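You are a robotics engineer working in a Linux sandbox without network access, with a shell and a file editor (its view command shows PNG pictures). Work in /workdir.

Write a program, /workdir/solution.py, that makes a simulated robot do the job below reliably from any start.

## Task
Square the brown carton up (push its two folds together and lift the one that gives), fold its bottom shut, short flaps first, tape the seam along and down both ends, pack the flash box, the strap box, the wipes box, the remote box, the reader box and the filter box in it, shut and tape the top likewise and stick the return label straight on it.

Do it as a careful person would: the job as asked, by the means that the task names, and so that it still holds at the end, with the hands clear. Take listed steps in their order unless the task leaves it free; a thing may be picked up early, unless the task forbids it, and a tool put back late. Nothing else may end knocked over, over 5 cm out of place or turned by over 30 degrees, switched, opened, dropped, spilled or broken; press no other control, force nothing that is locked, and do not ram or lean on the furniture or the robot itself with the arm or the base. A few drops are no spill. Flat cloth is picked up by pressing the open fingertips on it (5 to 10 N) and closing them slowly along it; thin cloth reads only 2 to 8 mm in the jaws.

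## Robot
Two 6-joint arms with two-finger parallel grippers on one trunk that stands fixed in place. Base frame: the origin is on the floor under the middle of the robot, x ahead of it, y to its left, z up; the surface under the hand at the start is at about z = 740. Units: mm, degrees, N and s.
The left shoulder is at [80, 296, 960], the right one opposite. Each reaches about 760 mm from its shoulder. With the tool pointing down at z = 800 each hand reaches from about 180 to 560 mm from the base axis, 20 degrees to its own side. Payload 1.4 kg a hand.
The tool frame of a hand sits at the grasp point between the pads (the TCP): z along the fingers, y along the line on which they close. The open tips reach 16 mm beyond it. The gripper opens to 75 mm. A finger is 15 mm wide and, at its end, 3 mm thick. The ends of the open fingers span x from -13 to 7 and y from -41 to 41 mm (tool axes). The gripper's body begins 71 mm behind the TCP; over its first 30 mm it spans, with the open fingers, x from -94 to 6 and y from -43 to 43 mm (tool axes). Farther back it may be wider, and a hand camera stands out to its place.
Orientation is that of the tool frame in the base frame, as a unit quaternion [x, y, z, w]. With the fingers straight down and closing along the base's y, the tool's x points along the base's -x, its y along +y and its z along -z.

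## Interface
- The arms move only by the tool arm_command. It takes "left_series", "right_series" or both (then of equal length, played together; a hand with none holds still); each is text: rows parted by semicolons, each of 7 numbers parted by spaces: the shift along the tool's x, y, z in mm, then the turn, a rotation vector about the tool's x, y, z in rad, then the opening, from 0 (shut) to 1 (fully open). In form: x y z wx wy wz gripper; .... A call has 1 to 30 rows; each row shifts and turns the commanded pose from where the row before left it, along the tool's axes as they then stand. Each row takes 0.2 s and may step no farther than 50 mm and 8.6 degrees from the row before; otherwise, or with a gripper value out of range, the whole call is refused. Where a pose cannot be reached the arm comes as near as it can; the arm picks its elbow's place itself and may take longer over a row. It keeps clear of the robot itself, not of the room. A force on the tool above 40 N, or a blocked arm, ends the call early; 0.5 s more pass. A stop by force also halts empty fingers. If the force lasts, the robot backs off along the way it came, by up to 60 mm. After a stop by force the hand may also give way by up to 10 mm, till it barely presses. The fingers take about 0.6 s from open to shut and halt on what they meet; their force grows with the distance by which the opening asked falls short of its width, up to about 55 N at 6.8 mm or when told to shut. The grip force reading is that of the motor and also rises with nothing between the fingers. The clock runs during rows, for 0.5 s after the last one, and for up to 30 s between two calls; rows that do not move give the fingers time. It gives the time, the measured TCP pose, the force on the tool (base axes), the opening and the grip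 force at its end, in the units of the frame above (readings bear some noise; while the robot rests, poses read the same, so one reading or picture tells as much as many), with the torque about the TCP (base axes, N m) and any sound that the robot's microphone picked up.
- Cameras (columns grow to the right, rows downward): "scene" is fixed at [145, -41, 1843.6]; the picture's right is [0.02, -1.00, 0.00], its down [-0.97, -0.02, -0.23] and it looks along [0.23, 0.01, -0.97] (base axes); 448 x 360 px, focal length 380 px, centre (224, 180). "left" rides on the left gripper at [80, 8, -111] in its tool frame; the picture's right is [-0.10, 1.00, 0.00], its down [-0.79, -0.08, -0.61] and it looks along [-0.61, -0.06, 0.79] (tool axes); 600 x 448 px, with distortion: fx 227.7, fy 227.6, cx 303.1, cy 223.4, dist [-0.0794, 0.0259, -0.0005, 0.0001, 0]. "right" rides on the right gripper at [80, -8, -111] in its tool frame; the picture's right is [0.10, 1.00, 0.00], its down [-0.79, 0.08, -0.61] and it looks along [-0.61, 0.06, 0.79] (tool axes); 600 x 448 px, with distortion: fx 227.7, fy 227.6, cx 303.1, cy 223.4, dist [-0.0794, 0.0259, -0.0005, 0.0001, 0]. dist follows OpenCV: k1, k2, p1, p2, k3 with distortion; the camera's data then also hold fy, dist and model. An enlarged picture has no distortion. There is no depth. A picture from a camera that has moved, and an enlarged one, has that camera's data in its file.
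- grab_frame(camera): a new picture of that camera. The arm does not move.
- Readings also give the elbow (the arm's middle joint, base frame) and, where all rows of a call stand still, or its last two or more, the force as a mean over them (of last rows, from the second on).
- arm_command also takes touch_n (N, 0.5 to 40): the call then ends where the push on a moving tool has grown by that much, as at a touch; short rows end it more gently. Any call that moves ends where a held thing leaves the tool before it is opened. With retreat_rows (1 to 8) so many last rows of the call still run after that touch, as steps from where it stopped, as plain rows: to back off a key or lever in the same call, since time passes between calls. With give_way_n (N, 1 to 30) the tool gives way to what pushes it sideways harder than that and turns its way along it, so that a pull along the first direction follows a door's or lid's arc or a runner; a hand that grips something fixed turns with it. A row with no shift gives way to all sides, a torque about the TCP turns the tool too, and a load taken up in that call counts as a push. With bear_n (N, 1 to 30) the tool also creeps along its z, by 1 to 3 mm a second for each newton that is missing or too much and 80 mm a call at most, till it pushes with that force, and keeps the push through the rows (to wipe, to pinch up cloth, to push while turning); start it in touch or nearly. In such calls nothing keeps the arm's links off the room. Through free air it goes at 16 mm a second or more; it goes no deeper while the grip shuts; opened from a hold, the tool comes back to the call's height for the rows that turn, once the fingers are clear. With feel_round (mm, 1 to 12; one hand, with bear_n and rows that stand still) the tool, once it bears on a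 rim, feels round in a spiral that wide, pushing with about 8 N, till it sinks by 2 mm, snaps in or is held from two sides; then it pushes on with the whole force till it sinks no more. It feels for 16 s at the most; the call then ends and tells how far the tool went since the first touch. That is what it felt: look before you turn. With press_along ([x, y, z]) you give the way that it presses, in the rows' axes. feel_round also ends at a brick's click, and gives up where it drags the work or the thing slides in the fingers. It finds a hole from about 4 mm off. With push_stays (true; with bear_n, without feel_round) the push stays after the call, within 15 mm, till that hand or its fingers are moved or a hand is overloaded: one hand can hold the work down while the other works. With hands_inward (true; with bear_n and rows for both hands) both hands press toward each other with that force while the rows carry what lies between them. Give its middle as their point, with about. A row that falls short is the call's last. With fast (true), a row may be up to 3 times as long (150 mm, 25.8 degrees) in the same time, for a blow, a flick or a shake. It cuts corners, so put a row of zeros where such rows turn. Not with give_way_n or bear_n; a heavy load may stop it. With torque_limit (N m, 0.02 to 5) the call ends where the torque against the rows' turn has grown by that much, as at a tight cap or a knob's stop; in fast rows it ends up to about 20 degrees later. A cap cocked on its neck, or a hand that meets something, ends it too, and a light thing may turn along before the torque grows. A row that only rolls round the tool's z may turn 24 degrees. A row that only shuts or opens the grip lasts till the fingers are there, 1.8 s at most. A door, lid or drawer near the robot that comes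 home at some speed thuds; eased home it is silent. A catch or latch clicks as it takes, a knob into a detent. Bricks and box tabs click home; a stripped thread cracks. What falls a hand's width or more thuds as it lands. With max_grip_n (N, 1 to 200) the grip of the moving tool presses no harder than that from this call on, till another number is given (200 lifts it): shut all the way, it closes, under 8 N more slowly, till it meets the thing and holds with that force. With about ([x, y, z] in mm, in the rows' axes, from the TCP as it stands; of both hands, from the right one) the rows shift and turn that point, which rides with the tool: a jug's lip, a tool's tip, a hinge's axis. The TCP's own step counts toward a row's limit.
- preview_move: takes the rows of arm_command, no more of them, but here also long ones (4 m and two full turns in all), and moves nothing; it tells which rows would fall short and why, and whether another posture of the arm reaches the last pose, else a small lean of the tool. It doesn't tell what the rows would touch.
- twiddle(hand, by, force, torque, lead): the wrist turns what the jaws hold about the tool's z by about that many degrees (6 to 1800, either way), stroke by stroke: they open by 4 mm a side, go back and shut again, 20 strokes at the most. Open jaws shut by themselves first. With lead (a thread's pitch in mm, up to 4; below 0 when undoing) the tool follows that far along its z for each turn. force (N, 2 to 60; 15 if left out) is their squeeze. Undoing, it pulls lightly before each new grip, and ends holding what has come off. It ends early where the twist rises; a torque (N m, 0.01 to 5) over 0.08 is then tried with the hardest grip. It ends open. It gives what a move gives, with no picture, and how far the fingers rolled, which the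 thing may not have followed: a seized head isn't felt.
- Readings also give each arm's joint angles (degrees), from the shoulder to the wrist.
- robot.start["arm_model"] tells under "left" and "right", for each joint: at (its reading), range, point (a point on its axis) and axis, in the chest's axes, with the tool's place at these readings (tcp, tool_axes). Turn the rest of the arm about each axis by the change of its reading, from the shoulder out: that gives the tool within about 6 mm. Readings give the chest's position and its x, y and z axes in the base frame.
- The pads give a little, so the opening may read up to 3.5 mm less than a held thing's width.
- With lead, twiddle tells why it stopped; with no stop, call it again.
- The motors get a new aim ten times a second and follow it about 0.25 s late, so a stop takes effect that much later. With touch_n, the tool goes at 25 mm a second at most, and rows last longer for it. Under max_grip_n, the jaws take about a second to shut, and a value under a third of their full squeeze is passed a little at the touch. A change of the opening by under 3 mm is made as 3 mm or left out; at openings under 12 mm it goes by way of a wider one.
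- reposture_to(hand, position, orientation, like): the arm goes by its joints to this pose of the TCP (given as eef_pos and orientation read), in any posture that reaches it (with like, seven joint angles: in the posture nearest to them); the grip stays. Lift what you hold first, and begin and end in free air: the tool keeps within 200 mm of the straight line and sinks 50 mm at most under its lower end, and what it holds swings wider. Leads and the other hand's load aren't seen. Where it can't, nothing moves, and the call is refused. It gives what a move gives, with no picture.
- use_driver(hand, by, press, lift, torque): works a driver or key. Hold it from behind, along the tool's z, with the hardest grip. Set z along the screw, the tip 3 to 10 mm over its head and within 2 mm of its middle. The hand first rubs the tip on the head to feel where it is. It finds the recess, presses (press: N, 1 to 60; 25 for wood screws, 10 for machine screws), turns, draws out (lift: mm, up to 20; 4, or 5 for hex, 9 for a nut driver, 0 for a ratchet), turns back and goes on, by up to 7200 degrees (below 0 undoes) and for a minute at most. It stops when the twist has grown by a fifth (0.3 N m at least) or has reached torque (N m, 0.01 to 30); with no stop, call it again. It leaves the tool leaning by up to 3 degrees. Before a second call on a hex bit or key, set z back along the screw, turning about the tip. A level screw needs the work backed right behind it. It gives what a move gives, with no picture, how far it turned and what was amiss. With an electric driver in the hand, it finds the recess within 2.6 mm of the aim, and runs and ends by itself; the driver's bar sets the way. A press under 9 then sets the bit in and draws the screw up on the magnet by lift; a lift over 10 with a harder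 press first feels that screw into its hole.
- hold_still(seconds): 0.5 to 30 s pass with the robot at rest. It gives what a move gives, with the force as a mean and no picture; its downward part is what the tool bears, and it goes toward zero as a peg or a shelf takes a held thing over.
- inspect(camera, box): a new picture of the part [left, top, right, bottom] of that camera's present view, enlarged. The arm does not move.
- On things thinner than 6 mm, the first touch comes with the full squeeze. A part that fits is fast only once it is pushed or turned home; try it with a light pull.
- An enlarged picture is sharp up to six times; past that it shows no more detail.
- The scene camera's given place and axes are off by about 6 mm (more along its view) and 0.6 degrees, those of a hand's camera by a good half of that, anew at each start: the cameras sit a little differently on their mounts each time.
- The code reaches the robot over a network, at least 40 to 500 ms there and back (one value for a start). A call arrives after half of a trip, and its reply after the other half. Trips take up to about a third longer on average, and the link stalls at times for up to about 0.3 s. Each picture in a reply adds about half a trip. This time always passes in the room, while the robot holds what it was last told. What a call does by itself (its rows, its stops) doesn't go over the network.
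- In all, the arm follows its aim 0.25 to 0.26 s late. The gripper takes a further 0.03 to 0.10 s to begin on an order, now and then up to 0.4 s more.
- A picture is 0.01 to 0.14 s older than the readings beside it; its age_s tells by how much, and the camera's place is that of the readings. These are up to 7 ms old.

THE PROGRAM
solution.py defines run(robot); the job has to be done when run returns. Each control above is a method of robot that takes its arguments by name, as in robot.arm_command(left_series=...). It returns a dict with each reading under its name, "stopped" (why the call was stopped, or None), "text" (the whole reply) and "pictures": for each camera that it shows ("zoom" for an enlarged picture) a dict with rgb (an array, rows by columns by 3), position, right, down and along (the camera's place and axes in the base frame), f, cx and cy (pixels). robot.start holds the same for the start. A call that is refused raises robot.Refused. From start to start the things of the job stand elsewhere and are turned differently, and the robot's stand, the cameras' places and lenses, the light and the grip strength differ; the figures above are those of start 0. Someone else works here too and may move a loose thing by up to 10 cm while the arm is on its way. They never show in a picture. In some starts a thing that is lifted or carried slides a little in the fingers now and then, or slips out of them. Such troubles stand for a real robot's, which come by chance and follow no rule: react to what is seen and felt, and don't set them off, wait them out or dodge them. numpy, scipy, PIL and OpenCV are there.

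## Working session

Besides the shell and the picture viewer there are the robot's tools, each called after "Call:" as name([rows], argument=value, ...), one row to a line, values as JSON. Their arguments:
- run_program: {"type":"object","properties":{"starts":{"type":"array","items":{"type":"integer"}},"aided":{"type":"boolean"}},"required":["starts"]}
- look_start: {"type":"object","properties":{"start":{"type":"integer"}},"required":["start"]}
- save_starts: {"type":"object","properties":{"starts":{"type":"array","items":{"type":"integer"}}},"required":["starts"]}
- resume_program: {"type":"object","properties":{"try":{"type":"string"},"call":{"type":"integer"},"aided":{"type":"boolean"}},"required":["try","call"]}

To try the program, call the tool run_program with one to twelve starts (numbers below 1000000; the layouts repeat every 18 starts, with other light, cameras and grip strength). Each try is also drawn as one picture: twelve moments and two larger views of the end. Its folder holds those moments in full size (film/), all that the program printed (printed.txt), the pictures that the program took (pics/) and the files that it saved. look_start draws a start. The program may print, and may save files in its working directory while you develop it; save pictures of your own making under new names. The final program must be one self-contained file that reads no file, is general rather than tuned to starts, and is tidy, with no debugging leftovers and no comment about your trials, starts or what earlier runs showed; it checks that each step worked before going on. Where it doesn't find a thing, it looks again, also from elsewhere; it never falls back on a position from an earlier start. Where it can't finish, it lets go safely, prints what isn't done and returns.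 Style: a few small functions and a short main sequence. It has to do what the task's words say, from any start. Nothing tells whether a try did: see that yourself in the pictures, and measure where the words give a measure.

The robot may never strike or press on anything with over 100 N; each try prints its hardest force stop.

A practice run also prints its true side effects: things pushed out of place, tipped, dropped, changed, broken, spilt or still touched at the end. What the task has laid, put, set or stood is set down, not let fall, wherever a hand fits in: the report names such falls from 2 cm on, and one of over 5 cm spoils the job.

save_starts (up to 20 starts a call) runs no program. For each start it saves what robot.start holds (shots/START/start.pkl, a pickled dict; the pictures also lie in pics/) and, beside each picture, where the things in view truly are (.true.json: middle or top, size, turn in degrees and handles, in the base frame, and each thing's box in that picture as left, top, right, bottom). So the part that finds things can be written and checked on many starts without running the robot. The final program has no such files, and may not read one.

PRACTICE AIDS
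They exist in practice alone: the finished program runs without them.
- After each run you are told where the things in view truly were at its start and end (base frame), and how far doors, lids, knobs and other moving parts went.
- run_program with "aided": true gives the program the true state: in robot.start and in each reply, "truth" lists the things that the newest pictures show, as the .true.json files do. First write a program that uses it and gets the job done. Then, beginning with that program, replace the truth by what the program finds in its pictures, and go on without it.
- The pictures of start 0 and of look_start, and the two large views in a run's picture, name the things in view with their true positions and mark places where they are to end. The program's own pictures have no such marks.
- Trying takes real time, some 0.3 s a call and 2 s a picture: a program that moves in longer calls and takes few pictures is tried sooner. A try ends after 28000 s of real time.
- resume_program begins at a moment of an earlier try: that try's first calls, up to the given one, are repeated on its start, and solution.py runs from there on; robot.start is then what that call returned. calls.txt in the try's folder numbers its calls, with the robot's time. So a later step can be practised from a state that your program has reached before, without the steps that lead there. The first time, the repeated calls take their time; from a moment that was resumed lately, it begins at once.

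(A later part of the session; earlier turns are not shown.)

```bash
cd /workdir; ls; ls src dev tools; wc -l src/*.py; cat dev/cfg.json; cat solution.py
```

```text
dev
pics
runs
shots
solution.py
src
start0
tools
dev:
M7.pkl
M7b.pkl
X7.pkl
__pycache__
ba0.py
ba1.py
ba2.py
ba3.py
c0.pk
c2.pk
c39.pk
c44.pk
c45.pk
c53.pk
ca.py
cal0.pkl
cal1.pkl
cal11.pkl
cal2.pkl
cal3.pkl
calib.py
cfg.json
chk.py
chk2.py
col.py
col2.py
dry.py
exp.py
exp_main.py
exp_old.py
fc.py
fc2.py
fc3.py
feas.py
from
hooks.py
kin.py
lay.pk
lay.py
lay2.py
lib.py
log.txt
look.py
okq.pkl
pick_poses.py
scan.py
scan2.py
scan3.py
scan4.py
scan5.py
sol.py
steps.py
t.py
x0.pk
x2.pk

src:
1_arm.py
2_rig.py
3_see.py
4_things.py
5_calib.py
6_bench.py
7_plans.py
8_planner.py
9_job.py

tools:
build
ed
fe
feas
from
l
last
lg
ll
mont.py
pm.py
s
sub.py
  236 src/1_arm.py
  222 src/2_rig.py
  211 src/3_see.py
  114 src/4_things.py
   73 src/5_calib.py
  191 src/6_bench.py
  256 src/7_plans.py
  156 src/8_planner.py
  225 src/9_job.py
 1684 total
{"until":"label","peeks":["shut_top","tape_top","label"]}
import sys, traceback; sys.path.insert(0,'/workdir/dev')
import hooks, exp
def run(robot):
    try: exp.run(hooks.Spy(robot))
    except Exception: hooks.log('EXC',' < '.join(f'{f.name}:{f.lineno}' for f in traceback.extract_tb(sys.exc_info()[2])[:1:-1]),traceback.format_exc().strip().split('\n')[-1])
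```

```bash
cd /workdir; cat src/0*.py src/1*.py src/2*.py
```

```text
"""Sets up a flat carton, tapes its bottom, packs six boxes, tapes its top and labels it.

Lengths are in mm, angles in degrees and forces in N. All places are in the calibrated base frame.
"""
import contextlib
import functools
import itertools
import re
from collections import namedtuple

import cv2
import numpy as np
from scipy.optimize import least_squares
from scipy.spatial.transform import Rotation


class Failed(Exception):
    """A step could not be done."""


# ---------------------------------------------------------------- geometry

X, Y, Z = np.eye(3)
ZERO = np.zeros(3)
DOWN = np.diag([-1., 1., -1.])
TABLE = 740
RANDOM = np.random.default_rng(0)


def vec(*values):
    return np.array(values, float)


def norm(v):
    return np.linalg.norm(v, axis=-1)


def sin(deg):
    return np.sin(np.radians(deg))


def cos(deg):
    return np.cos(np.radians(deg))


def atan2(y, x):
    return np.degrees(np.arctan2(y, x))


def wrap(deg, period=360):
    return (deg + period / 2) % period - period / 2


def rot(axis, deg):
    """Rotation matrices about a unit axis, for one angle or an array of them."""
    cross = np.array([[0, -axis[2], axis[1]], [axis[2], 0, -axis[0]], [-axis[1], axis[0], 0]])
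    deg = np.asarray(deg, float)[..., None, None]
    return np.eye(3) + sin(deg) * cross + (1 - cos(deg)) * (cross @ cross)


def rotvec(R):
    return Rotation.from_matrix(R).as_rotvec(degrees=True)


def turned(v):
    return Rotation.from_rotvec(v, degrees=True).as_matrix()


def lean(left=0, ahead=0, yaw=0):
    """Tool pointing down, its top leaning to the left and its tip ahead, all turned by yaw."""
    return rot(Z, yaw) @ rot(X, -left) @ rot(Y, -ahead) @ DOWN


def corners(low, high):
    return np.array(list(itertools.product(*zip(low, high))), float)


class Place(namedtuple('Place', 'x y yaw')):
    """A frame that lies level; heights in it are those of the base frame."""

    @property
    def R(self):
        return rot(Z, self.yaw)

    def at(self, *local):
        return self.world(vec(*local))

    def world(self, points):
        return points @ self.R.T + vec(self.x, self.y, 0)

    def local(self, points):
        return (points - vec(self.x, self.y, 0)) @ self.R

    def moved(self, x=0, y=0, yaw=0):
        return Place(*self.at(x, y, 0)[:2], self.yaw + yaw)

    def apart(self, other):
        """How far a point 100 mm out is moved at most by going from this place to the other."""
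        return np.hypot(self.x - other.x, self.y - other.y) + 1.75 * abs(wrap(self.yaw - other.yaw))

    def toward(self, end, share):
        return Place(*(vec(*self) + share * (vec(*end.facing(self.yaw, 360)) - self)))

    def facing(self, yaw, period=180):
        """The same place, described with the one of its equivalent turns that is nearest to yaw."""
        return self._replace(yaw=yaw + wrap(self.yaw - yaw, period))


class Block(namedtuple('Block', 'place low high')):
    """An upright box between two corners, which are given in a place's frame."""

    def distance(self, points):
        local = self.place.local(points)
        out = np.maximum(vec(*self.low) - local, local - vec(*self.high))
        return norm(np.maximum(out, 0)) + np.minimum(out.max(-1), 0)

    def corners(self):
        return self.place.world(corners(self.low, self.high))


# ---------------------------------------------------------------- arm model

LEFT, RIGHT = HANDS = 'left', 'right'
SIDE = {LEFT: 1, RIGHT: -1}
SHOULDER = {hand: vec(60, 300 * SIDE[hand], 960) for hand in HANDS}
AXES = np.array([Z, Y, Y, Y, X, Z])
LINKS = np.array([(20, 0, 0), (0, 0, 264), (-60, 0, 245), (0, 0, 73.9), (0, 0, 0), (43.9, 0, 166.4)])
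LOWER, UPPER = vec(-140, -88, 20, -88, -88, -118), vec(140, 118, 168, 88, 88, 118)
SERVO_GIVE = np.degrees(1 / vec(80, 80, 80, 10, 10, 10))  # degrees per N m, shown by the readings
GEAR_GIVE = vec(0, .035, 0, .3, .3, 0)  # degrees per N m, hidden from the readings
WEIGHTS = [(1, 13.7, (0, 0, 132)), (2, 9.8, (-30, 0, 122)), (3, 4.4, (0, 0, 37)), (4, 3.9, (0, 0, 38)),
           (5, 6.9, (0, 0, 95))]  # joint, weight and where it acts in that joint's frame
LINK_BALLS = {1: [(0, 0, 130, 45)], 2: [(0, 0, 0, 55), (-55, 0, 70, 42), (-60, 0, 150, 42)],
              3: [(0, 0, 0, 42), (-55, 0, 74, 38)], 4: [(0, 0, 0, 35)]}  # for each joint: middles and radii
HAND_BALLS = np.array([(-20, 20, -80, 28), (-20, -20, -80, 28), (-70, 20, -85, 28), (-70, -20, -85, 28),
                       (-44, 0, -120, 32), (87, 0, -125, 20), (50, 0, -125, 12), (15, 0, -125, 12)], float)
FINGER_BALLS = np.array([(-3, 1, 8, 9), (-12, 4, -14, 15), (-20, 8, -45, 22), (-62, 8, -50, 24)], float)
TIP = vec(-2, 0, 17)
ORIGIN = Place(0, 0, 0)
TRUNK = [Block(ORIGIN, (-300, -420, 0), (150, 420, 890)), Block(ORIGIN, (-150, -70, 0), (30, 70, 2000))]


def chain(q, base=ZERO):
    """Origin and axes of each joint's frame, and last of the tool."""
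    p, R, frames = base + np.zeros(np.shape(q)[:-1] + (3,)), np.eye(3), []
    for axis, link, angle in zip(AXES, LINKS, np.moveaxis(q, -1, 0)):
        R = R @ rot(axis, angle)
        frames.append((p, R))
        p = p + R @ link
    return frames + [(p, R)]


def forward(q, base):
    return chain(q, base)[-1]


def inverse(p, R, base):
    """Joint angles for a tool pose; out of reach, the elbow's angle falls below its limit."""
    wrist = p - R @ LINKS[5] - base
    swing = atan2(wrist[..., 1], wrist[..., 0])
    M = rot(Z, -swing) @ R
    pitch = wrap(atan2(M[..., 0, 2], M[..., 2, 2]) - 120) + 120
    tilt = -np.degrees(np.arcsin(np.clip(M[..., 1, 2], -1, 1)))
    M = rot(X, -tilt) @ rot(Y, -pitch) @ M
    out, up = norm(wrist[..., :2]) - 20 - 73.9 * sin(pitch), wrist[..., 2] - 73.9 * cos(pitch)
    upper, fore = norm(LINKS[1:3])
    stretch = (out ** 2 + up ** 2 - upper ** 2 - fore ** 2) / (2 * upper * fore)
    bend = np.degrees(np.arccos(np.clip(stretch, -1, 1))) - 100 * np.maximum(stretch - 1, 0)
    lift = atan2(out, up) - atan2(fore * sin(bend), upper + fore * cos(bend))
    bend = bend + atan2(60, 245)
    return np.stack([swing, lift, bend, pitch - lift - bend, tilt, atan2(M[..., 1, 0], M[..., 0, 0])], -1)


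def slack(q):
    """Degrees that are left to each joint's limits."""
    return np.minimum(q - LOWER, UPPER - q)


def torques(frames, point, force, last=5):
    """Joint torques (N m) from a force at a point of the link behind the joint last."""
    return np.stack([(R @ axis * np.cross(point - p, force)).sum(-1) * (joint <= last)
                     for joint, (axis, (p, R)) in enumerate(zip(AXES, frames))], -1) / 1000


def sag(q):
    frames = chain(q)
    return GEAR_GIVE * sum(torques(frames, frames[joint][0] + frames[joint][1] @ vec(*at), -weight * Z, joint)
                           for joint, weight, at in WEIGHTS)


def balls(q, base, opening, held=()):
    """Middles and radii of balls that cover an arm and what it holds."""
    frames, finger = chain(q, base), FINGER_BALLS + vec(0, opening / 2, 0, 0)
    groups = [*LINK_BALLS.items(), (6, [*HAND_BALLS, *finger, *(finger * vec(1, -1, 1, 1)), *held])]
    middles = [frames[joint][0][..., None, :] + vec(*group)[:, :3] @ np.swapaxes(frames[joint][1], -1, -2)
               for joint, group in groups]
    return np.concatenate(middles, -2), vec(*(ball[3] for _, group in groups for ball in group))


class Way(namedtuple('Way', 'p R grip force at', defaults=(0, ZERO, TIP))):
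    """Puts the tool's point at on p, with the axes R, the jaws grip mm apart, pushing with force."""

    @property
    def tcp(self):
        return self.p - self.R @ self.at

    def but(self, shift=ZERO, **changes):
        return self._replace(p=self.p + shift, **changes)

    def toward(self, end, count):
        """Evenly spaced ways from this one to end."""
        p, turn = self.tcp + self.R @ end.at, rotvec(self.R.T @ end.R)
        return [Way(p + u * (end.p - p), self.R @ turned(u * turn), end.grip,
                    self.force + u * (end.force - self.force), end.at) for u in np.arange(1, count + 1) / count]


class Grasp(namedtuple('Grasp', 'p R')):
    """The tool's pose in the frame of what it holds."""

    def local(self, points):
        return (points - self.p) @ self.R

    def pose(self, p, R):
        """The held thing's pose for one of the tool."""
        return p - R @ self.R.T @ self.p, R @ self.R.T

    def slid(self, x, z, angle):
        return Grasp(self.p + self.R @ (x, 0, z), self.R @ rot(Y, angle))

    def way(self, at, point, axes, grip=0, force=ZERO):
        """Puts the held thing's point at on point, with these axes."""
        return Way(point, axes @ self.R, grip, force, self.local(at))


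Load = namedtuple('Load', 'weight middle balls', defaults=(0, ZERO, ()))  # in the tool's frame


# ---------------------------------------------------------------- moving

RESTS = [vec(swing, -8, 110, 72, 0, 0) for swing in (20, 60, 105)]


class Arm:
    """One arm: its calibration, its last readings and what it was last told."""

    def __init__(self, hand, reply):
        self.hand, self.base = hand, SHOULDER[hand]
        self.load, self.held, self.grasp = Load(), None, None
        self.offsets, self.mount = np.zeros((2, 6))
        self.read(reply)
        self.mounted = Lens.of(reply['pictures'][hand], self.reading)
        self.aim, self.sent = Way(ZERO, DOWN, self.width), None
        self.adopt()

    def read(self, reply):
        hand, side = self.hand, SIDE[self.hand]
        swing, lift, _, bend, pitch, tilt, roll = reply[hand + '_joint angles']
        self.q = vec(-side * swing, lift, bend, pitch, -side * (tilt - 90), -side * roll)
        self.reading = vec(*reply[hand + '_eef_pos']), Rotation.from_quat(reply[hand + '_orientation']).as_matrix()
        self.force, self.width = vec(*reply[hand + '_wrist_force']), reply[hand + '_gripper_width']

    def adopt(self):
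        """Takes the measured pose as the commanded one, as the robot does after a stop."""
        self.sent, self.aim = self.reading, Way(*self.pose(), self.aim.grip, ZERO, ZERO)

    def carry(self, thing=None, grasp=None):
        """Notes what the hand holds, and how."""
        self.held, self.grasp, self.load = thing, grasp, Load()
        if thing:
            _, _, weight, middle, cover = thing.freight
            self.load = Load(weight, grasp.local(middle), np.c_[grasp.local(cover[:, :3]), cover[:, 3]])

    def burden(self, q, force=ZERO, at=TIP):
        frames = chain(q)
        p, R = frames[-1]
        return torques(frames, p + R @ self.load.middle, -self.load.weight * Z) - torques(frames, p + R @ at, force)

    def joints(self):
        return self.q + self.offsets + sag(self.q) + GEAR_GIVE * self.burden(self.q)

    def pose(self):
        return forward(self.joints(), self.base)

    def point(self, at=TIP):
        p, R = self.pose()
        return p + R @ at

    def solve(self, ways):
        return inverse(np.array([way.tcp for way in ways]), np.array([way.R for way in ways]), self.base)

    def way(self, q, grip=0):
        return Way(*forward(q, self.base), grip, ZERO, ZERO)

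    def command(self, way):
        """The pose to ask for so that the soft arm takes up a way and pushes as it says."""
        q, = self.solve([way])
        q = q - self.offsets - sag(q) - (SERVO_GIVE + GEAR_GIVE) * self.burden(q, way.force, way.at)
        return forward(np.clip(q, LOWER + 1, UPPER - 1), SHOULDER[self.hand])

    def balls(self):
        return balls(self.joints(), self.base, self.width, self.load.balls)


def ball_gaps(middles, radii, others, sizes):
    return (norm(middles[..., None, :] - others[..., None, :, :]) - sizes).min(-1) - radii


def row_text(start, end, grip):
    (p0, R0), (p1, R1) = start, end
    return ' '.join('%.5f' % v for v in (*(R0.T @ (p1 - p0)), *np.radians(rotvec(R0.T @ R1)), min(grip / 75, 1)))


def rows_between(start, end, step, turn):
    return int(max(norm(end[0] - start[0]) / step, norm(rotvec(start[1].T @ end[1])) / turn)) + 1


class Rig:
    """The robot with its calibration, and the obstacles that it knows of."""

    def __init__(self, robot):
        self.robot, self.heard, self.moving = robot, [], False
        self.arms = {hand: Arm(hand, robot.start) for hand in HANDS}
        self.left, self.right = self.arms.values()
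        self.scene, self.scene_error = Lens.of(robot.start['pictures']['scene']), np.zeros(6)
        self.wood = {}
        self.blocks = {'table': [Block(ORIGIN, (0, -900, 0), (900, 900, 825)),
                                 Block(ORIGIN, (575, -900, 0), (1500, 900, 1100))]}

    def call(self, name, **arguments):
        reply = getattr(self.robot, name)(**arguments)
        for arm in self.arms.values():
            arm.read(reply)
        self.moving = name == 'arm_command'
        self.heard += re.findall(r'\w+', reply.get('heard', ''))
        return reply

    def wait(self, seconds=.5):
        self.call('hold_still', seconds=seconds)

    def move(self, step=15, turn=7, left=(), right=(), **options):
        """Leads one hand or both through their ways, in step. Gives the reason if they were stopped."""
        paths = {arm: ways for arm, ways in ((self.left, left), (self.right, right)) if ways}
        todo = [[arm.aim for arm in paths]]
        for ends in zip(*paths.values()):
            count = max(max(rows_between((a.tcp, a.R), (b.tcp, b.R), step, turn), int(norm(b.force - a.force) / 3) + 1)
                        for a, b in zip(todo[-1], ends))
            todo += zip(*(a.toward(b, count) for a, b in zip(todo[-1], ends)))
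        todo, stopped = todo[1:], None
        while todo and not stopped:
            rows, sent = [], [arm.sent for arm in paths]
            while todo and len(rows) < 30:
                poses = [Way(*arm.command(way), at=ZERO) for arm, way in zip(paths, todo[0])]
                parts = max(rows_between(a, b, 48, 8.4) for a, b in zip(sent, poses))
                sent = [Way(*a, at=ZERO).toward(b, parts)[0][:2] for a, b in zip(sent, poses)]
                rows.append(list(zip(todo[0] if parts > 1 else todo.pop(0), sent)))
            stopped = self.play(dict(zip(paths, zip(*rows))), options)
        return stopped

    def play(self, rows, options):
        poses = {arm: [arm.sent] + [pose for _, pose in rows[arm]] for arm in rows}
        series = {arm.hand + '_series': ';'.join(row_text(before, pose, way.grip)
                                                 for before, (way, pose) in zip(poses[arm], rows[arm])) for arm in rows}
        reply = self.call('arm_command', **series, **options)
        stopped = reply['stopped']
        row = stopped and "row's line" in stopped and re.search(r'in row (\d+)', stopped)
        for arm in rows:
            arm.aim, arm.sent = rows[arm][-1]
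            if stopped or any(key.startswith(arm.hand + ' hand out of reach') for key in reply):
                arm.adopt()
            if row:
                (start, _), (end, R) = poses[arm][int(row[1]) - 1:int(row[1]) + 1]
                line = end - start
                arm.sent = start + line * ((arm.reading[0] - start) @ line) / max(line @ line, 1e-6), R
        return stopped

    def go(self, hand, *ways, **options):
        return self.move(**{hand: ways}, **options)

    def clearance(self, hand, q, grip, ignore=()):
        """Least distance from an arm in the postures q to the obstacles and the other arm; fingertips may come nearer."""
        middles, radii = balls(q, self.arms[hand].base, grip, self.arms[hand].load.balls)
        radii = radii - 12 * np.isin(radii, FINGER_BALLS[:2, 3])
        blocks = TRUNK + [block for name in self.blocks if name not in ignore for block in self.blocks[name]]
        gaps = [block.distance(middles) - radii for block in blocks]
        for name, other in self.arms.items():
            if name != hand and name not in ignore:
                gaps.append(ball_gaps(middles, radii, *other.balls()))
        return np.min(gaps, (0, -1))

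    def route(self, hand, start, end, grip):
        """Postures that lead from start to end with room to spare, by as short a way as is found."""
        def judged(stops):
            u = np.linspace(0, 1, 14)[:, None]
            q = (stops[:, :-1, None] * (1 - u) + stops[:, 1:, None] * u).reshape(len(stops), -1, 6)
            away = np.minimum(abs(q - start).max(-1) + rooms[0], abs(q - end).max(-1) + rooms[1])
            lack = np.maximum(np.minimum(away - 3, 25) - self.clearance(hand, q, grip), 0).max(-1)
            cost = norm(np.diff(stops, axis=1) * vec(1, 1, 1, .6, .6, .4)).sum(-1) + 12 * lack
            return stops[cost.argmin()], lack[cost.argmin()]

        rooms = self.clearance(hand, np.array([start, end]), grip)
        best, lack = judged(np.linspace(start, end, 4)[None])
        for spread in (12, 25, 12, 40, 20, 8, 50, 25, 12, 6):
            if lack < 2:
                break
            stops = np.repeat(best[None], 80, 0)
            stops[1:, 1:3] += spread * (RANDOM.normal(size=(79, 1, 6)) + RANDOM.normal(size=(79, 2, 6))) / 1.4
            stops[:, 1:3] = np.clip(stops[:, 1:3], LOWER + 5, UPPER - 5)
            best, lack = judged(stops)
        if lack > 20:
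            raise Failed(f'there is no free way for the {hand} arm')
        return best

    def travel(self, hand, way):
        """Takes a hand through free air to a way, round what is known to stand there."""
        arm = self.arms[hand]
        start, end = np.clip(arm.solve([arm.aim, way]), LOWER, UPPER)
        stops = self.route(hand, start, end, max(arm.width, way.grip))
        postures = [q for a, b in zip(stops, stops[1:]) for q in np.linspace(a, b, int(abs(b - a).max() / 6) + 2)[1:]]
        stopped = self.go(hand, *(arm.way(q, way.grip) for q in postures[:-1]), way, step=48, turn=8.4)
        if stopped:
            raise Failed(f'the {hand} arm was stopped on its way')

    def rest(self, hand, level=0):
        """Draws an empty arm back, the farther the higher the level."""
        arm = self.arms[hand]
        way = arm.way(RESTS[level] * vec(SIDE[hand], 1, 1, 1, 1, 1))
        if norm(arm.aim.tcp - way.tcp) > 1:
            self.travel(hand, way)

    def lens(self, camera, given=None):
        """A camera's lens as calibrated, for its whole picture or for the given uncorrected one."""
        arm = self.arms.get(camera)
        if arm:
            return (given or arm.mounted).nudged(arm.mount).carried(*arm.pose())
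        return (given or self.scene).nudged(self.scene_error)

    def picture(self, points, camera):
        """An enlarged picture of the room round these points, and its uncorrected lens."""
        lens = self.lens(camera)
        pixels = np.clip(lens.project(points), 0, lens.size)
        half = lens.size / 2 * np.clip((np.ptp(pixels, axis=0) / lens.size).max(), 1 / 7, 1)
        middle = np.clip((pixels.min(0) + pixels.max(0)) / 2, half, lens.size - half)
        shot = self.robot.inspect(camera=camera, box=[int(v) for v in (*(middle - half), *(middle + half))])
        picture = shot['pictures']['zoom']
        return picture['rgb'], Lens.of(picture, self.arms[camera].reading if camera in HANDS else None)

    def view(self, points, camera='scene', arms_too=False):
        """A sorted picture of the room round these points, taken at rest; the arms count as unseen."""
        if self.moving:
            self.wait()
        rgb, given = self.picture(points, camera)
        lens = self.lens(camera, given)
        if camera not in self.wood:
            self.wood[camera] = wood_tint(rgb, lens)
        kinds = sort_pixels(rgb, lens, self.wood[camera])
        for arm in () if arms_too else self.arms.values():
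            blank(kinds, lens, *balls(arm.joints(), arm.base, arm.width))
        return View(lens, kinds, given)cat: 'src/0*.py': No such file or directory
```

```bash
cd /workdir; cat src/3*.py src/4*.py src/5*.py
```

```text
# ---------------------------------------------------------------- seeing

class Lens(namedtuple('Lens', 'position axes f centre size')):
    """A pinhole camera; the columns of axes are the picture's right, its down and the line of sight."""

    @staticmethod
    def of(picture, tool=None):
        """A picture's lens, in the base frame or in that of a tool with this pose."""
        axes = np.column_stack([picture['right'], picture['down'], picture['along']])
        lens = Lens(vec(*picture['position']), Rotation.from_matrix(axes).as_matrix(), picture['f'],
                    vec(picture['cx'], picture['cy']), vec(*picture['rgb'].shape[1::-1]))
        return lens.carried(-tool[0] @ tool[1], tool[1].T) if tool else lens

    def depth(self, points):
        return (points - self.position) @ self.axes[:, 2]

    def project(self, points):
        local = (points - self.position) @ self.axes
        return self.centre + self.f * local[..., :2] / np.maximum(local[..., 2:], 20)

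    def lift(self, pixels, height):
        """The points at a height that are seen at these pixels."""
        flat = (np.asarray(pixels) - self.centre) / self.f
        rays = flat @ self.axes[:, :2].T + self.axes[:, 2]
        return self.position + rays * (height - self.position[2]) / rays[..., 2:]

    def carried(self, p, R):
        return self._replace(position=p + R @ self.position, axes=R @ self.axes)

    def nudged(self, error):
        return self._replace(position=self.position + error[:3], axes=turned(error[3:]) @ self.axes)


def hidden(eye, points, middles, radii):
    """Tells for each point whether one of the balls lies between it and the eye."""
    rays = points - eye
    far = norm(rays)[..., None]
    along = np.clip((rays / far) @ (middles - eye).T, 0, far)
    return (norm(eye + along[..., None] * (rays / far)[..., None, :] - middles) < radii).any(-1)



UNSEEN, WOOD, CARD, TAPE, TEAL, RED, GREEN, BLUE, YELLOW, GREY, DARK, WHITE = KINDS = range(12)
TINTS = [(WOOD, 0, 0), (CARD, .12, .15), (TAPE, .28, .42), (TAPE, .36, .8), (TEAL, -.4, -.14), (TEAL, -.27, -.14),
         (RED, .42, -.12), (RED, .8, -.05), (GREEN, -.6, .2), (GREEN, -.3, .05), (BLUE, -.6, -.65), (BLUE, -.28, -.4),
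         (YELLOW, .1, 1.1), (YELLOW, .03, .6), (GREY, -.08, -.16)]  # log red/green, log green/blue, against the table's
SHADES = {WOOD: 0, CARD: -.45, TEAL: -.8}  # log brightness against the table's


def tones(rgb):
    """Log brightness and tint of each pixel."""
    logs = np.log(cv2.GaussianBlur(rgb.astype(np.float32), (0, 0), .8) + 3)
    return logs.mean(-1), -np.diff(logs, axis=-1)


def table_pixels(lens):
    """Tells which pixels show the middle of the table, or what lies on it."""
    points = lens.lift(np.indices(lens.size.astype(int)).T + .5, TABLE)
    return (lens.depth(points) > 0) & (abs(points[..., :2] - (580, 50)) < (230, 520)).all(-1)


def wood_tint(rgb, lens):
    """The table's tint in a camera: the commonest one round that of pale wood."""
    tints, middle = tones(rgb)[1][table_pixels(lens)], vec(.09, .18)
    for reach in (.15, .1, .06, .06, .04, .04):
        middle = np.median(tints[norm(tints - middle) < reach], 0)
    return middle


def sort_pixels(rgb, lens, wood):
    """The kind of stuff that each pixel shows."""
    light, tint = tones(rgb)
    known = np.array(TINTS, np.float32)
    kinds = known[norm(tint[..., None, :] - (known[:, 1:] + wood)).argmin(-1), 0].astype(np.uint8)
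    for region in (table_pixels(lens), True):
        levels = np.concatenate([light[region & (kinds == kind)] - shade for kind, shade in SHADES.items()])
        if len(levels) > 10000:
            break
    light = light - np.percentile(levels if len(levels) else light, 65)
    kinds[(kinds == GREY) & (light > -.3)] = WHITE
    kinds[np.isin(kinds, (GREY, WOOD)) & (light < -.8) | (kinds == TEAL) & (light < -1.5)] = DARK
    return kinds


def blank(kinds, lens, middles, radii):
    """Marks as unseen what may be one of these balls."""
    cover = np.zeros_like(kinds)
    for middle, radius in zip(middles, radii):
        if lens.depth(middle) > radius:
            size = lens.f * (radius / lens.depth(middle) + .012)
            cv2.circle(cover, lens.project(middle).astype(int).tolist(), int(size), 1, -1)
    kinds[(cover > 0) & np.isin(kinds, (GREY, DARK, WHITE))] = UNSEEN


def paint(own, also=(), either=()):
    """What each kind of pixel counts for a part that covers it."""
    worth = np.full(len(KINDS), -1.)
    worth[[UNSEEN, *either]], worth[list(also)], worth[list(own)] = 0, .4, 1
    return worth


def solid(shape):
    """The parts of a shape that stand for stuff, and not for empty room round it."""
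    return [(points, worth) for points, worth in shape if worth.max() > 0]


def halo(low, high, kinds):
    """A part for room that has to be empty of these kinds."""
    return corners(low, high), paint([], either=set(KINDS) - set(kinds))


def posed(shape, p, R):
    return [(p + points @ R.T, worth) for points, worth in shape]


class View(namedtuple('View', 'lens kinds given')):
    """A sorted picture. A shape is a list of convex parts (points, paint), of which the later ones hide the earlier."""

    def drawn(self, shape):
        canvas = np.zeros_like(self.kinds)
        for number, (points, _) in enumerate(shape, 1):
            outline = cv2.convexHull((16 * self.lens.project(points) - 8).astype(np.int32))
            cv2.fillConvexPoly(canvas, outline, number, shift=4)
        return canvas

    def areas(self, shape):
        """The area, in square mm, of each kind of stuff that each part covers."""
        bins = [len(shape) + 1, len(KINDS)]
        counts = cv2.calcHist([self.drawn(shape), self.kinds], [0, 1], None, bins, [0, bins[0], 0, bins[1]])[1:]
        return counts * (self.lens.depth(shape[0][0].mean(0)) / self.lens.f) ** 2

    def score(self, shape):
        return (self.areas(shape) * [worth for _, worth in shape]).sum()

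    def match(self, shape):
        """How well the visible part of a shape agrees with the picture, from -1 to 1."""
        return self.score(shape) / (self.areas(solid(shape))[:, 1:].sum() + 20)

    def seen(self, shape):
        """The share of a shape that is neither hidden nor outside the picture."""
        lens, shape = self.lens, solid(shape)
        wide = self._replace(lens=lens._replace(f=lens.f / 4, centre=(lens.centre + 1.5 * lens.size) / 4))
        return min(((self.drawn(shape) > 0) & (self.kinds > 0)).sum() / (16 * (wide.drawn(shape) > 0).sum() + 1), 1)

    def marks(self, shape, pose, reach):
        """Rows of a point on a shape's outline, the pixel near it that shows this edge, and the edge's normal."""
        canvas, rows = self.drawn(posed(shape, *pose)), []
        for points, worth in shape:
            pixels = self.lens.project(pose[0] + points @ pose[1].T)
            ring = cv2.convexHull(pixels.astype(np.float32), returnPoints=False)[:, 0]
            for a, b in zip(ring, np.roll(ring, -1)):
                count, line = int(min(norm(points[b] - points[a]) / 2.5, 6) + .5), pixels[b] - pixels[a]
                for u in (np.arange(count) + .5) / max(count, 1):
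                    at, normal = points[a] + u * (points[b] - points[a]), vec(line[1], -line[0]) / (norm(line) + 1e-9)
                    pixel = self.edge(pose[0] + pose[1] @ at, normal, worth, reach, canvas)
                    rows += [] if pixel is None else [(*at, *pixel, *normal)]
        return np.array(rows)

    def edge(self, point, normal, worth, reach, canvas):
        """The pixel within reach of a point, along the normal, where a part ends against a light ground."""
        span = int(reach * self.lens.f / max(self.lens.depth(point), 60)) + 4
        pixels = self.lens.project(point) + np.arange(-span, span, .5)[:, None] * normal
        if self.lens.depth(point) < 60 or (pixels < 0).any() or (pixels >= self.lens.size).any():
            return None
        column, row = pixels.astype(int).T
        kinds = self.kinds[row, column]
        inside, outside = worth[kinds] == 1, (worth[kinds] < 0) & (kinds != DARK) & (kinds != GREY)
        gain = np.cumsum(1. * inside - outside)
        best = np.flatnonzero(gain == gain.max())
        k = int(best.mean())
        if canvas[row[2 * span + 6], column[2 * span + 6]] or np.ptp(best) > 4 or not 5 < k < len(gain) - 6:
            return None
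        clean = inside[max(k - 10, 0):k - 1].mean() > .8 and outside[k + 2:k + 12].mean() > .8
        return pixels[k] + normal / 4 if clean else None

    def blobs(self, kinds, height, least):
        """Where the patches of these kinds lie that are larger than least, if they are at this height."""
        _, _, stats, middles = cv2.connectedComponentsWithStats(np.isin(self.kinds, kinds).astype(np.uint8))
        points = self.lens.lift(middles[1:] + .5, height)
        areas = stats[1:, cv2.CC_STAT_AREA] * (norm(points - self.lens.position) / self.lens.f) ** 2
        return [points[k] for k in np.argsort(-areas) if areas[k] > least and REGION.distance(points[k]) < 0]


REGION = Block(ORIGIN, (160, -800, 0), (720, 800, 2000))


def climb(worth, start, steps, halvings=4):
    """Seeks the numbers for which worth is greatest, by steps that grow ever shorter."""
    x, moves = vec(*start), np.diag(vec(*steps))
    best = worth(x)
    for _ in range(halvings + 1):
        for _ in range(12):
            before = x
            for move in (*moves, *-moves, None):
                trial = x + (x - before if move is None else move)
                if (value := worth(trial)) > best:
                    x, best = trial, value
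            if x is before:
                break
        moves = moves / 2
    return x


def fit(views, model, start, steps, halvings=4, spread=np.inf):
    """The model's numbers that agree best with the views; spread tells how far they should stray from start."""
    def worth(x):
        shape = model(*x)
        return sum(view.score(shape) for view in views) - 30 * (((x - start) / spread) ** 2).sum()

    return climb(worth, start, steps, halvings)


# ---------------------------------------------------------------- the things of the job

NEUTRAL, COLOURED = (GREY, DARK, WHITE), (RED, GREEN, BLUE, YELLOW)
BROWN = paint([CARD, TAPE], either=[*COLOURED, DARK])
GUN_LEVEL = 769
ROLLER = vec(238.5, -33.5, GUN_LEVEL)  # in the lying gun's frame, whose x runs from the handle to the head
OPEN, HALF_SHUT, AJAR, SHUT = (0, 0, 0, 0), (0, 85, 0, 85), (50, 85, 50, 85), (90, 90, 90, 90)

# shape and solids are in the thing's frame; clue: kinds of pixel, the point that they show and their least area;
# period: the turn after which it looks the same; match: how well a picture has to agree
Thing = namedtuple('Thing', 'name shape solids clue period match freight', defaults=[None])
# what the jaws read on a thing and how hard they grip it, its weight and where that acts, and balls that cover it
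Freight = namedtuple('Freight', 'width squeeze weight middle balls')


def drum(x, y, radius, half):
    return np.array([(x + radius * cos(a), y + radius * sin(a), z) for a in range(0, 360, 18) for z in (-half, half)])


def placed(shape, x, y, yaw):
    return posed(shape, vec(x, y, 0), rot(Z, yaw))


def box_thing(name, length, width, height, kinds):
    low, high = (-length / 2, -width / 2, 744), (length / 2, width / 2, 744 + height)
    shape = [halo(vec(*low) - (12, 12, 0), vec(*high) + (12, 12, 0), kinds[:1]),
             (corners(low, high), paint(kinds, set(NEUTRAL) - set(kinds), COLOURED))]
    level = 744 + height / 2
    return Thing(name + ' box', shape, [(low, high)], (kinds, (0, 0, high[2]), 500), 90 if length == width else 180, .6,
                 Freight(width - .5, 25, 1, level * Z, vec(*((x * (length / 2 - 16), 0, level, 22) for x in (-1, 0, 1)))))


@functools.cache
def carton(height, upper=OPEN, lower=OPEN, axes=((1, 0, 0), (0, 1, 0), (0, 0, 1)), shear=90):
    """The carton with its middle at a height and with these axes: x along the seam, z to the upper flaps.

    The flaps' angles count inward and are given for the left, near, right and far one.
    """
    across = vec(cos(shear), sin(shear), 0)
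    ring = [x * X + y * across for x, y in ((110, 75), (-110, 75), (-110, -75), (110, -75))]
    parts = []
    for a, b, inward, *angles in zip(ring, np.roll(ring, -1, 0), (-Y, X, Y, -X), upper, lower):
        hinges = [np.array([end + side * 50.5 * Z - thick * inward for end in (a, b) for thick in (-1, 1.5)])
                  for side in (1, -1)]
        parts += [np.vstack(hinges)] + [np.vstack([hinge, hinge + 76 * (side * cos(angle) * Z + sin(angle) * inward)])
                                        for side, hinge, angle in zip((1, -1), hinges, angles)]
    shape = posed([(points, BROWN) for points in parts], height * Z, vec(*axes).T)
    low, high = points_of(shape).min(0), points_of(shape).max(0)
    return Thing('carton', [halo(low - (20, 20, 0), high + 20, [CARD]), (points_of(shape), 0 * BROWN), *shape],
                 [(low, high)], ((CARD,), (0, 0, height), 3000), 180, .58)


def points_of(shape):
    return np.vstack([points for points, _ in solid(shape)])


def lying(shear=90):
    """The open carton on a long wall, with its bottom flaps toward -x."""
    return carton(742 + 75 * sin(shear), axes=((0, -1, 0), (0, 0, 1), (-1, 0, 0)), shear=shear)


GUN_SHAPE = [(drum(235, -32.5, 11.5, 27), paint([DARK], [TAPE, CARD, GREY])),
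             (corners((-57, -9.5, -15), (70, 9.5, 15)), paint([RED])),
             (drum(131, 26, 54, 25), paint([TAPE, RED], [CARD]))]
GUN_BALLS = vec((-40, 0, 16), (0, 0, 16), (105, 3, 30), (105, 50, 30), (155, 3, 30), (155, 50, 30), (195, -12, 30),
                (228, -25, 28))
GUN = Thing('tape gun', posed(GUN_SHAPE, GUN_LEVEL * Z, np.eye(3)),
            [((-57, -11, 0), (73, 11, 787)), ((77, -28, 0), (185, 80, 798)), ((170, -45, 0), (250, 20, 798))],
            ((TAPE,), (131, 26, 785), 500), 360, .65,
            Freight(21.8, 200, 4.6, vec(60, 10, 773), np.insert(GUN_BALLS, 2, GUN_LEVEL, 1)))
TRAY = Thing('tray', [(np.vstack([drum(x, y, 15, 6) for x in (-150, 150) for y in (-85, 85)]) + 746 * Z,
                       paint([TEAL], [*COLOURED, *NEUTRAL]))],
             [((-165, -100, 0), (165, 100, 753))], ((TEAL,), (0, 0, 746), 2000), 180, .55)
FLAT = Thing('carton', [(corners((-127, -185, 742), (127, 185, 750)), BROWN)], [((-127, -185, 0), (127, 185, 753))],
             ((CARD,), (0, 0, 746), 3000), 180, .8)
FEEDER = Thing('label feeder', [(corners((-24, -59, 740), (84, 59, 811)), paint([DARK, GREY], [TEAL], [WHITE])),
                                (corners((-57, -38, 815), (57, 38, 815)), paint([WHITE], [GREY], [DARK]))],
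               [((-57, -60, 0), (85, 60, 816))], ((WHITE,), (0, 0, 815), 1500), 360, .75)
LEAFLET = Thing('leaflet', [(np.array([(x, y, z) for x, z in ((0, 742), (134, 1005)) for y in (-210, 210)]),
                             paint([WHITE, CARD, TAPE], [GREY], [DARK])),
                            (corners((-40, -210, TABLE), (-2, 210, TABLE)), 3 * paint([], either=set(KINDS) - {WHITE}))],
                [((22 * k, -210, 0), (195, 210, 785 + 44 * k)) for k in range(6)], None, 360, .3)
TOP = Thing('table', [(corners((0, -620, TABLE), (820, 620, TABLE)),
                       paint([WOOD], [CARD, TAPE, TEAL, *COLOURED], [WHITE]))],
            [((0, -620, 0), (820, 620, TABLE)), ((520, -620, 0), (820, 620, 880))], None, 360, .4)
UPSIDE_DOWN, UPRIGHT = 866.5, 792.5  # heights of the carton's middle
ON_END = carton(TABLE + 111, SHUT, OPEN, ((0, 0, -1), (0, 1, 0), (1, 0, 0)))._replace(period=360)
BOXES = [box_thing('flash', 88, 52, 40, (DARK, GREY)), box_thing('strap', 90, 44, 32, (RED,)),
         box_thing('wipes', 76, 48, 28, (GREEN,)), box_thing('remote', 74, 40, 26, (BLUE,)),
         box_thing('reader', 66, 42, 22, (WHITE, GREY)), box_thing('filter', 54, 54, 20, (YELLOW,))]


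def fingers(width):
    sections = (16.5, (0, 6), 2.5), (13.5, (-4.5, 7), 3.8), (-15, (-29.6, 6.3), 10.8)
    one = np.array([(x, width / 2 + y, z) for z, ends, thick in sections for x in ends for y in (0, thick)])
    return [(one * vec(1, side, 1), paint([DARK, GREY])) for side in (1, -1)]


def search(views, shape, starts):
    """The best place for a shape that is found from any of these starts."""
    def model(*x):
        return placed(shape, *x)

    def lack(x):
        return -sum(view.score(model(*x)) for view in views)

    tries = [fit(views, model, start, (12, 12, 6), 1) for start in sorted(starts, key=lack)[:4]]
    return Place(*fit(views, model, min(tries, key=lack), (4, 4, 2), 3))


def around(points, margin):
    return corners(points.min(0) - vec(margin, margin, 0), points.max(0) + vec(margin, margin, 0))


# ---------------------------------------------------------------- calibration

Shot = namedtuple('Shot', 'camera hand q width view')  # hand: the one whose fingers are shown, if any
ERROR_SIZES = vec(5, 5, 8, .5, .5, .5, *2 * (.7, .7, .7, 2.5, 2.5, 2.5, 3, 3, 3, .3, .3, .3, 10, 5, 5))


class Calibration:
    """Finds the errors of the scene camera, the joints and the hands' cameras from outlines in pictures."""

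    def __init__(self, shots, things, places):
        self.shots, self.shapes, self.places = shots, [thing.shape for thing in things], np.array(places)
        self.sizes = np.r_[ERROR_SIZES, np.full(self.places.size, 50)]
        self.errors, self.sightings = np.zeros(len(self.sizes)), []

    @staticmethod
    def split(errors):
        """The scene camera's error, and for each hand its joints' offsets, its camera's error and its base."""
        return errors[:6], {hand: (row[:6], row[6:12], SHOULDER[hand] + row[12:])
                            for hand, row in zip(HANDS, errors[6:36].reshape(2, -1))}

    def frames(self, errors):
        """For each shot its lens, and the poses of the things and last of the fingers."""
        scene, arms = self.split(errors)
        things = [(vec(x, y, 0), rot(Z, yaw)) for x, y, yaw in self.places + errors[36:].reshape(-1, 3)]
        tools = {hand: zip(*forward(np.array([s.q for s in self.shots if s.hand == hand]) + offsets, base))
                 for hand, (offsets, _, base) in arms.items()}
        for shot in self.shots:
            tool, lens = shot.hand and next(tools[shot.hand]), shot.view.given
            yield (lens.nudged(arms[shot.hand][1]).carried(*tool) if shot.camera in HANDS else lens.nudged(scene),
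                   things + [tool])

    def gather(self, reach):
        """Pairs points on the outlines with pixels; without a reach, only those of the fingers in the scene."""
        self.sightings = []
        for number, (shot, (lens, poses)) in enumerate(zip(self.shots, self.frames(self.errors))):
            view, found = shot.view._replace(lens=lens), {}
            if shot.hand and (reach or shot.camera == 'scene'):
                pose = poses[-1] if reach else self.seek_fingers(view, shot.width, *poses[-1])
                found[-1] = view.marks(fingers(shot.width), pose, .4 * (reach or 10))
            if reach and not (shot.hand and shot.camera == 'scene'):
                found.update({k: view.marks(shape, poses[k], reach) for k, shape in enumerate(self.shapes)})
            self.sightings += [(number, body, marks) for body, marks in found.items() if len(marks) > 2]

    @staticmethod
    def seek_fingers(view, width, p, R):
        room = [halo((-25, side * (width / 2 - 12), -2), (18, side * (width / 2 + 16), 28), (DARK, GREY))
                for side in (1, -1)]
        shape, shifts = room + fingers(width), itertools.product(range(-40, 41, 4), range(-40, 41, 4), [0])
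        return max((p + view.lens.axes @ shift for shift in shifts), key=lambda p: view.score(posed(shape, p, R))), R

    def misses(self, errors):
        frames, misses = list(self.frames(errors)), []
        for number, body, marks in self.sightings:
            lens, (p, R) = frames[number][0], frames[number][1][body]
            points = p + marks[:, :3] @ R.T
            misses.append(((lens.project(points) - marks[:, 3:5]) * marks[:, 5:]).sum(1) * lens.depth(points) / lens.f)
        return np.concatenate(misses)

    def costs(self, errors):
        """Misses that count for less the farther out they are and the more of them one outline has."""
        weights = np.concatenate([np.full(len(marks), 6 / len(marks)) for *_, marks in self.sightings])
        misses = self.misses(errors)
        return np.r_[np.sign(misses) * np.sqrt(weights * np.log1p(misses ** 2 / 4.5)), errors / self.sizes]

    def solve(self):
        for reach in (0, 20, 10, 6, 6):
            self.gather(reach)
            if len(self.sightings) < 8:
                raise Failed('the cameras do not show the fingers')
            self.errors = least_squares(self.costs, self.errors, x_scale=self.sizes, max_nfev=7).x
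        return np.median(abs(self.misses(self.errors)))
```

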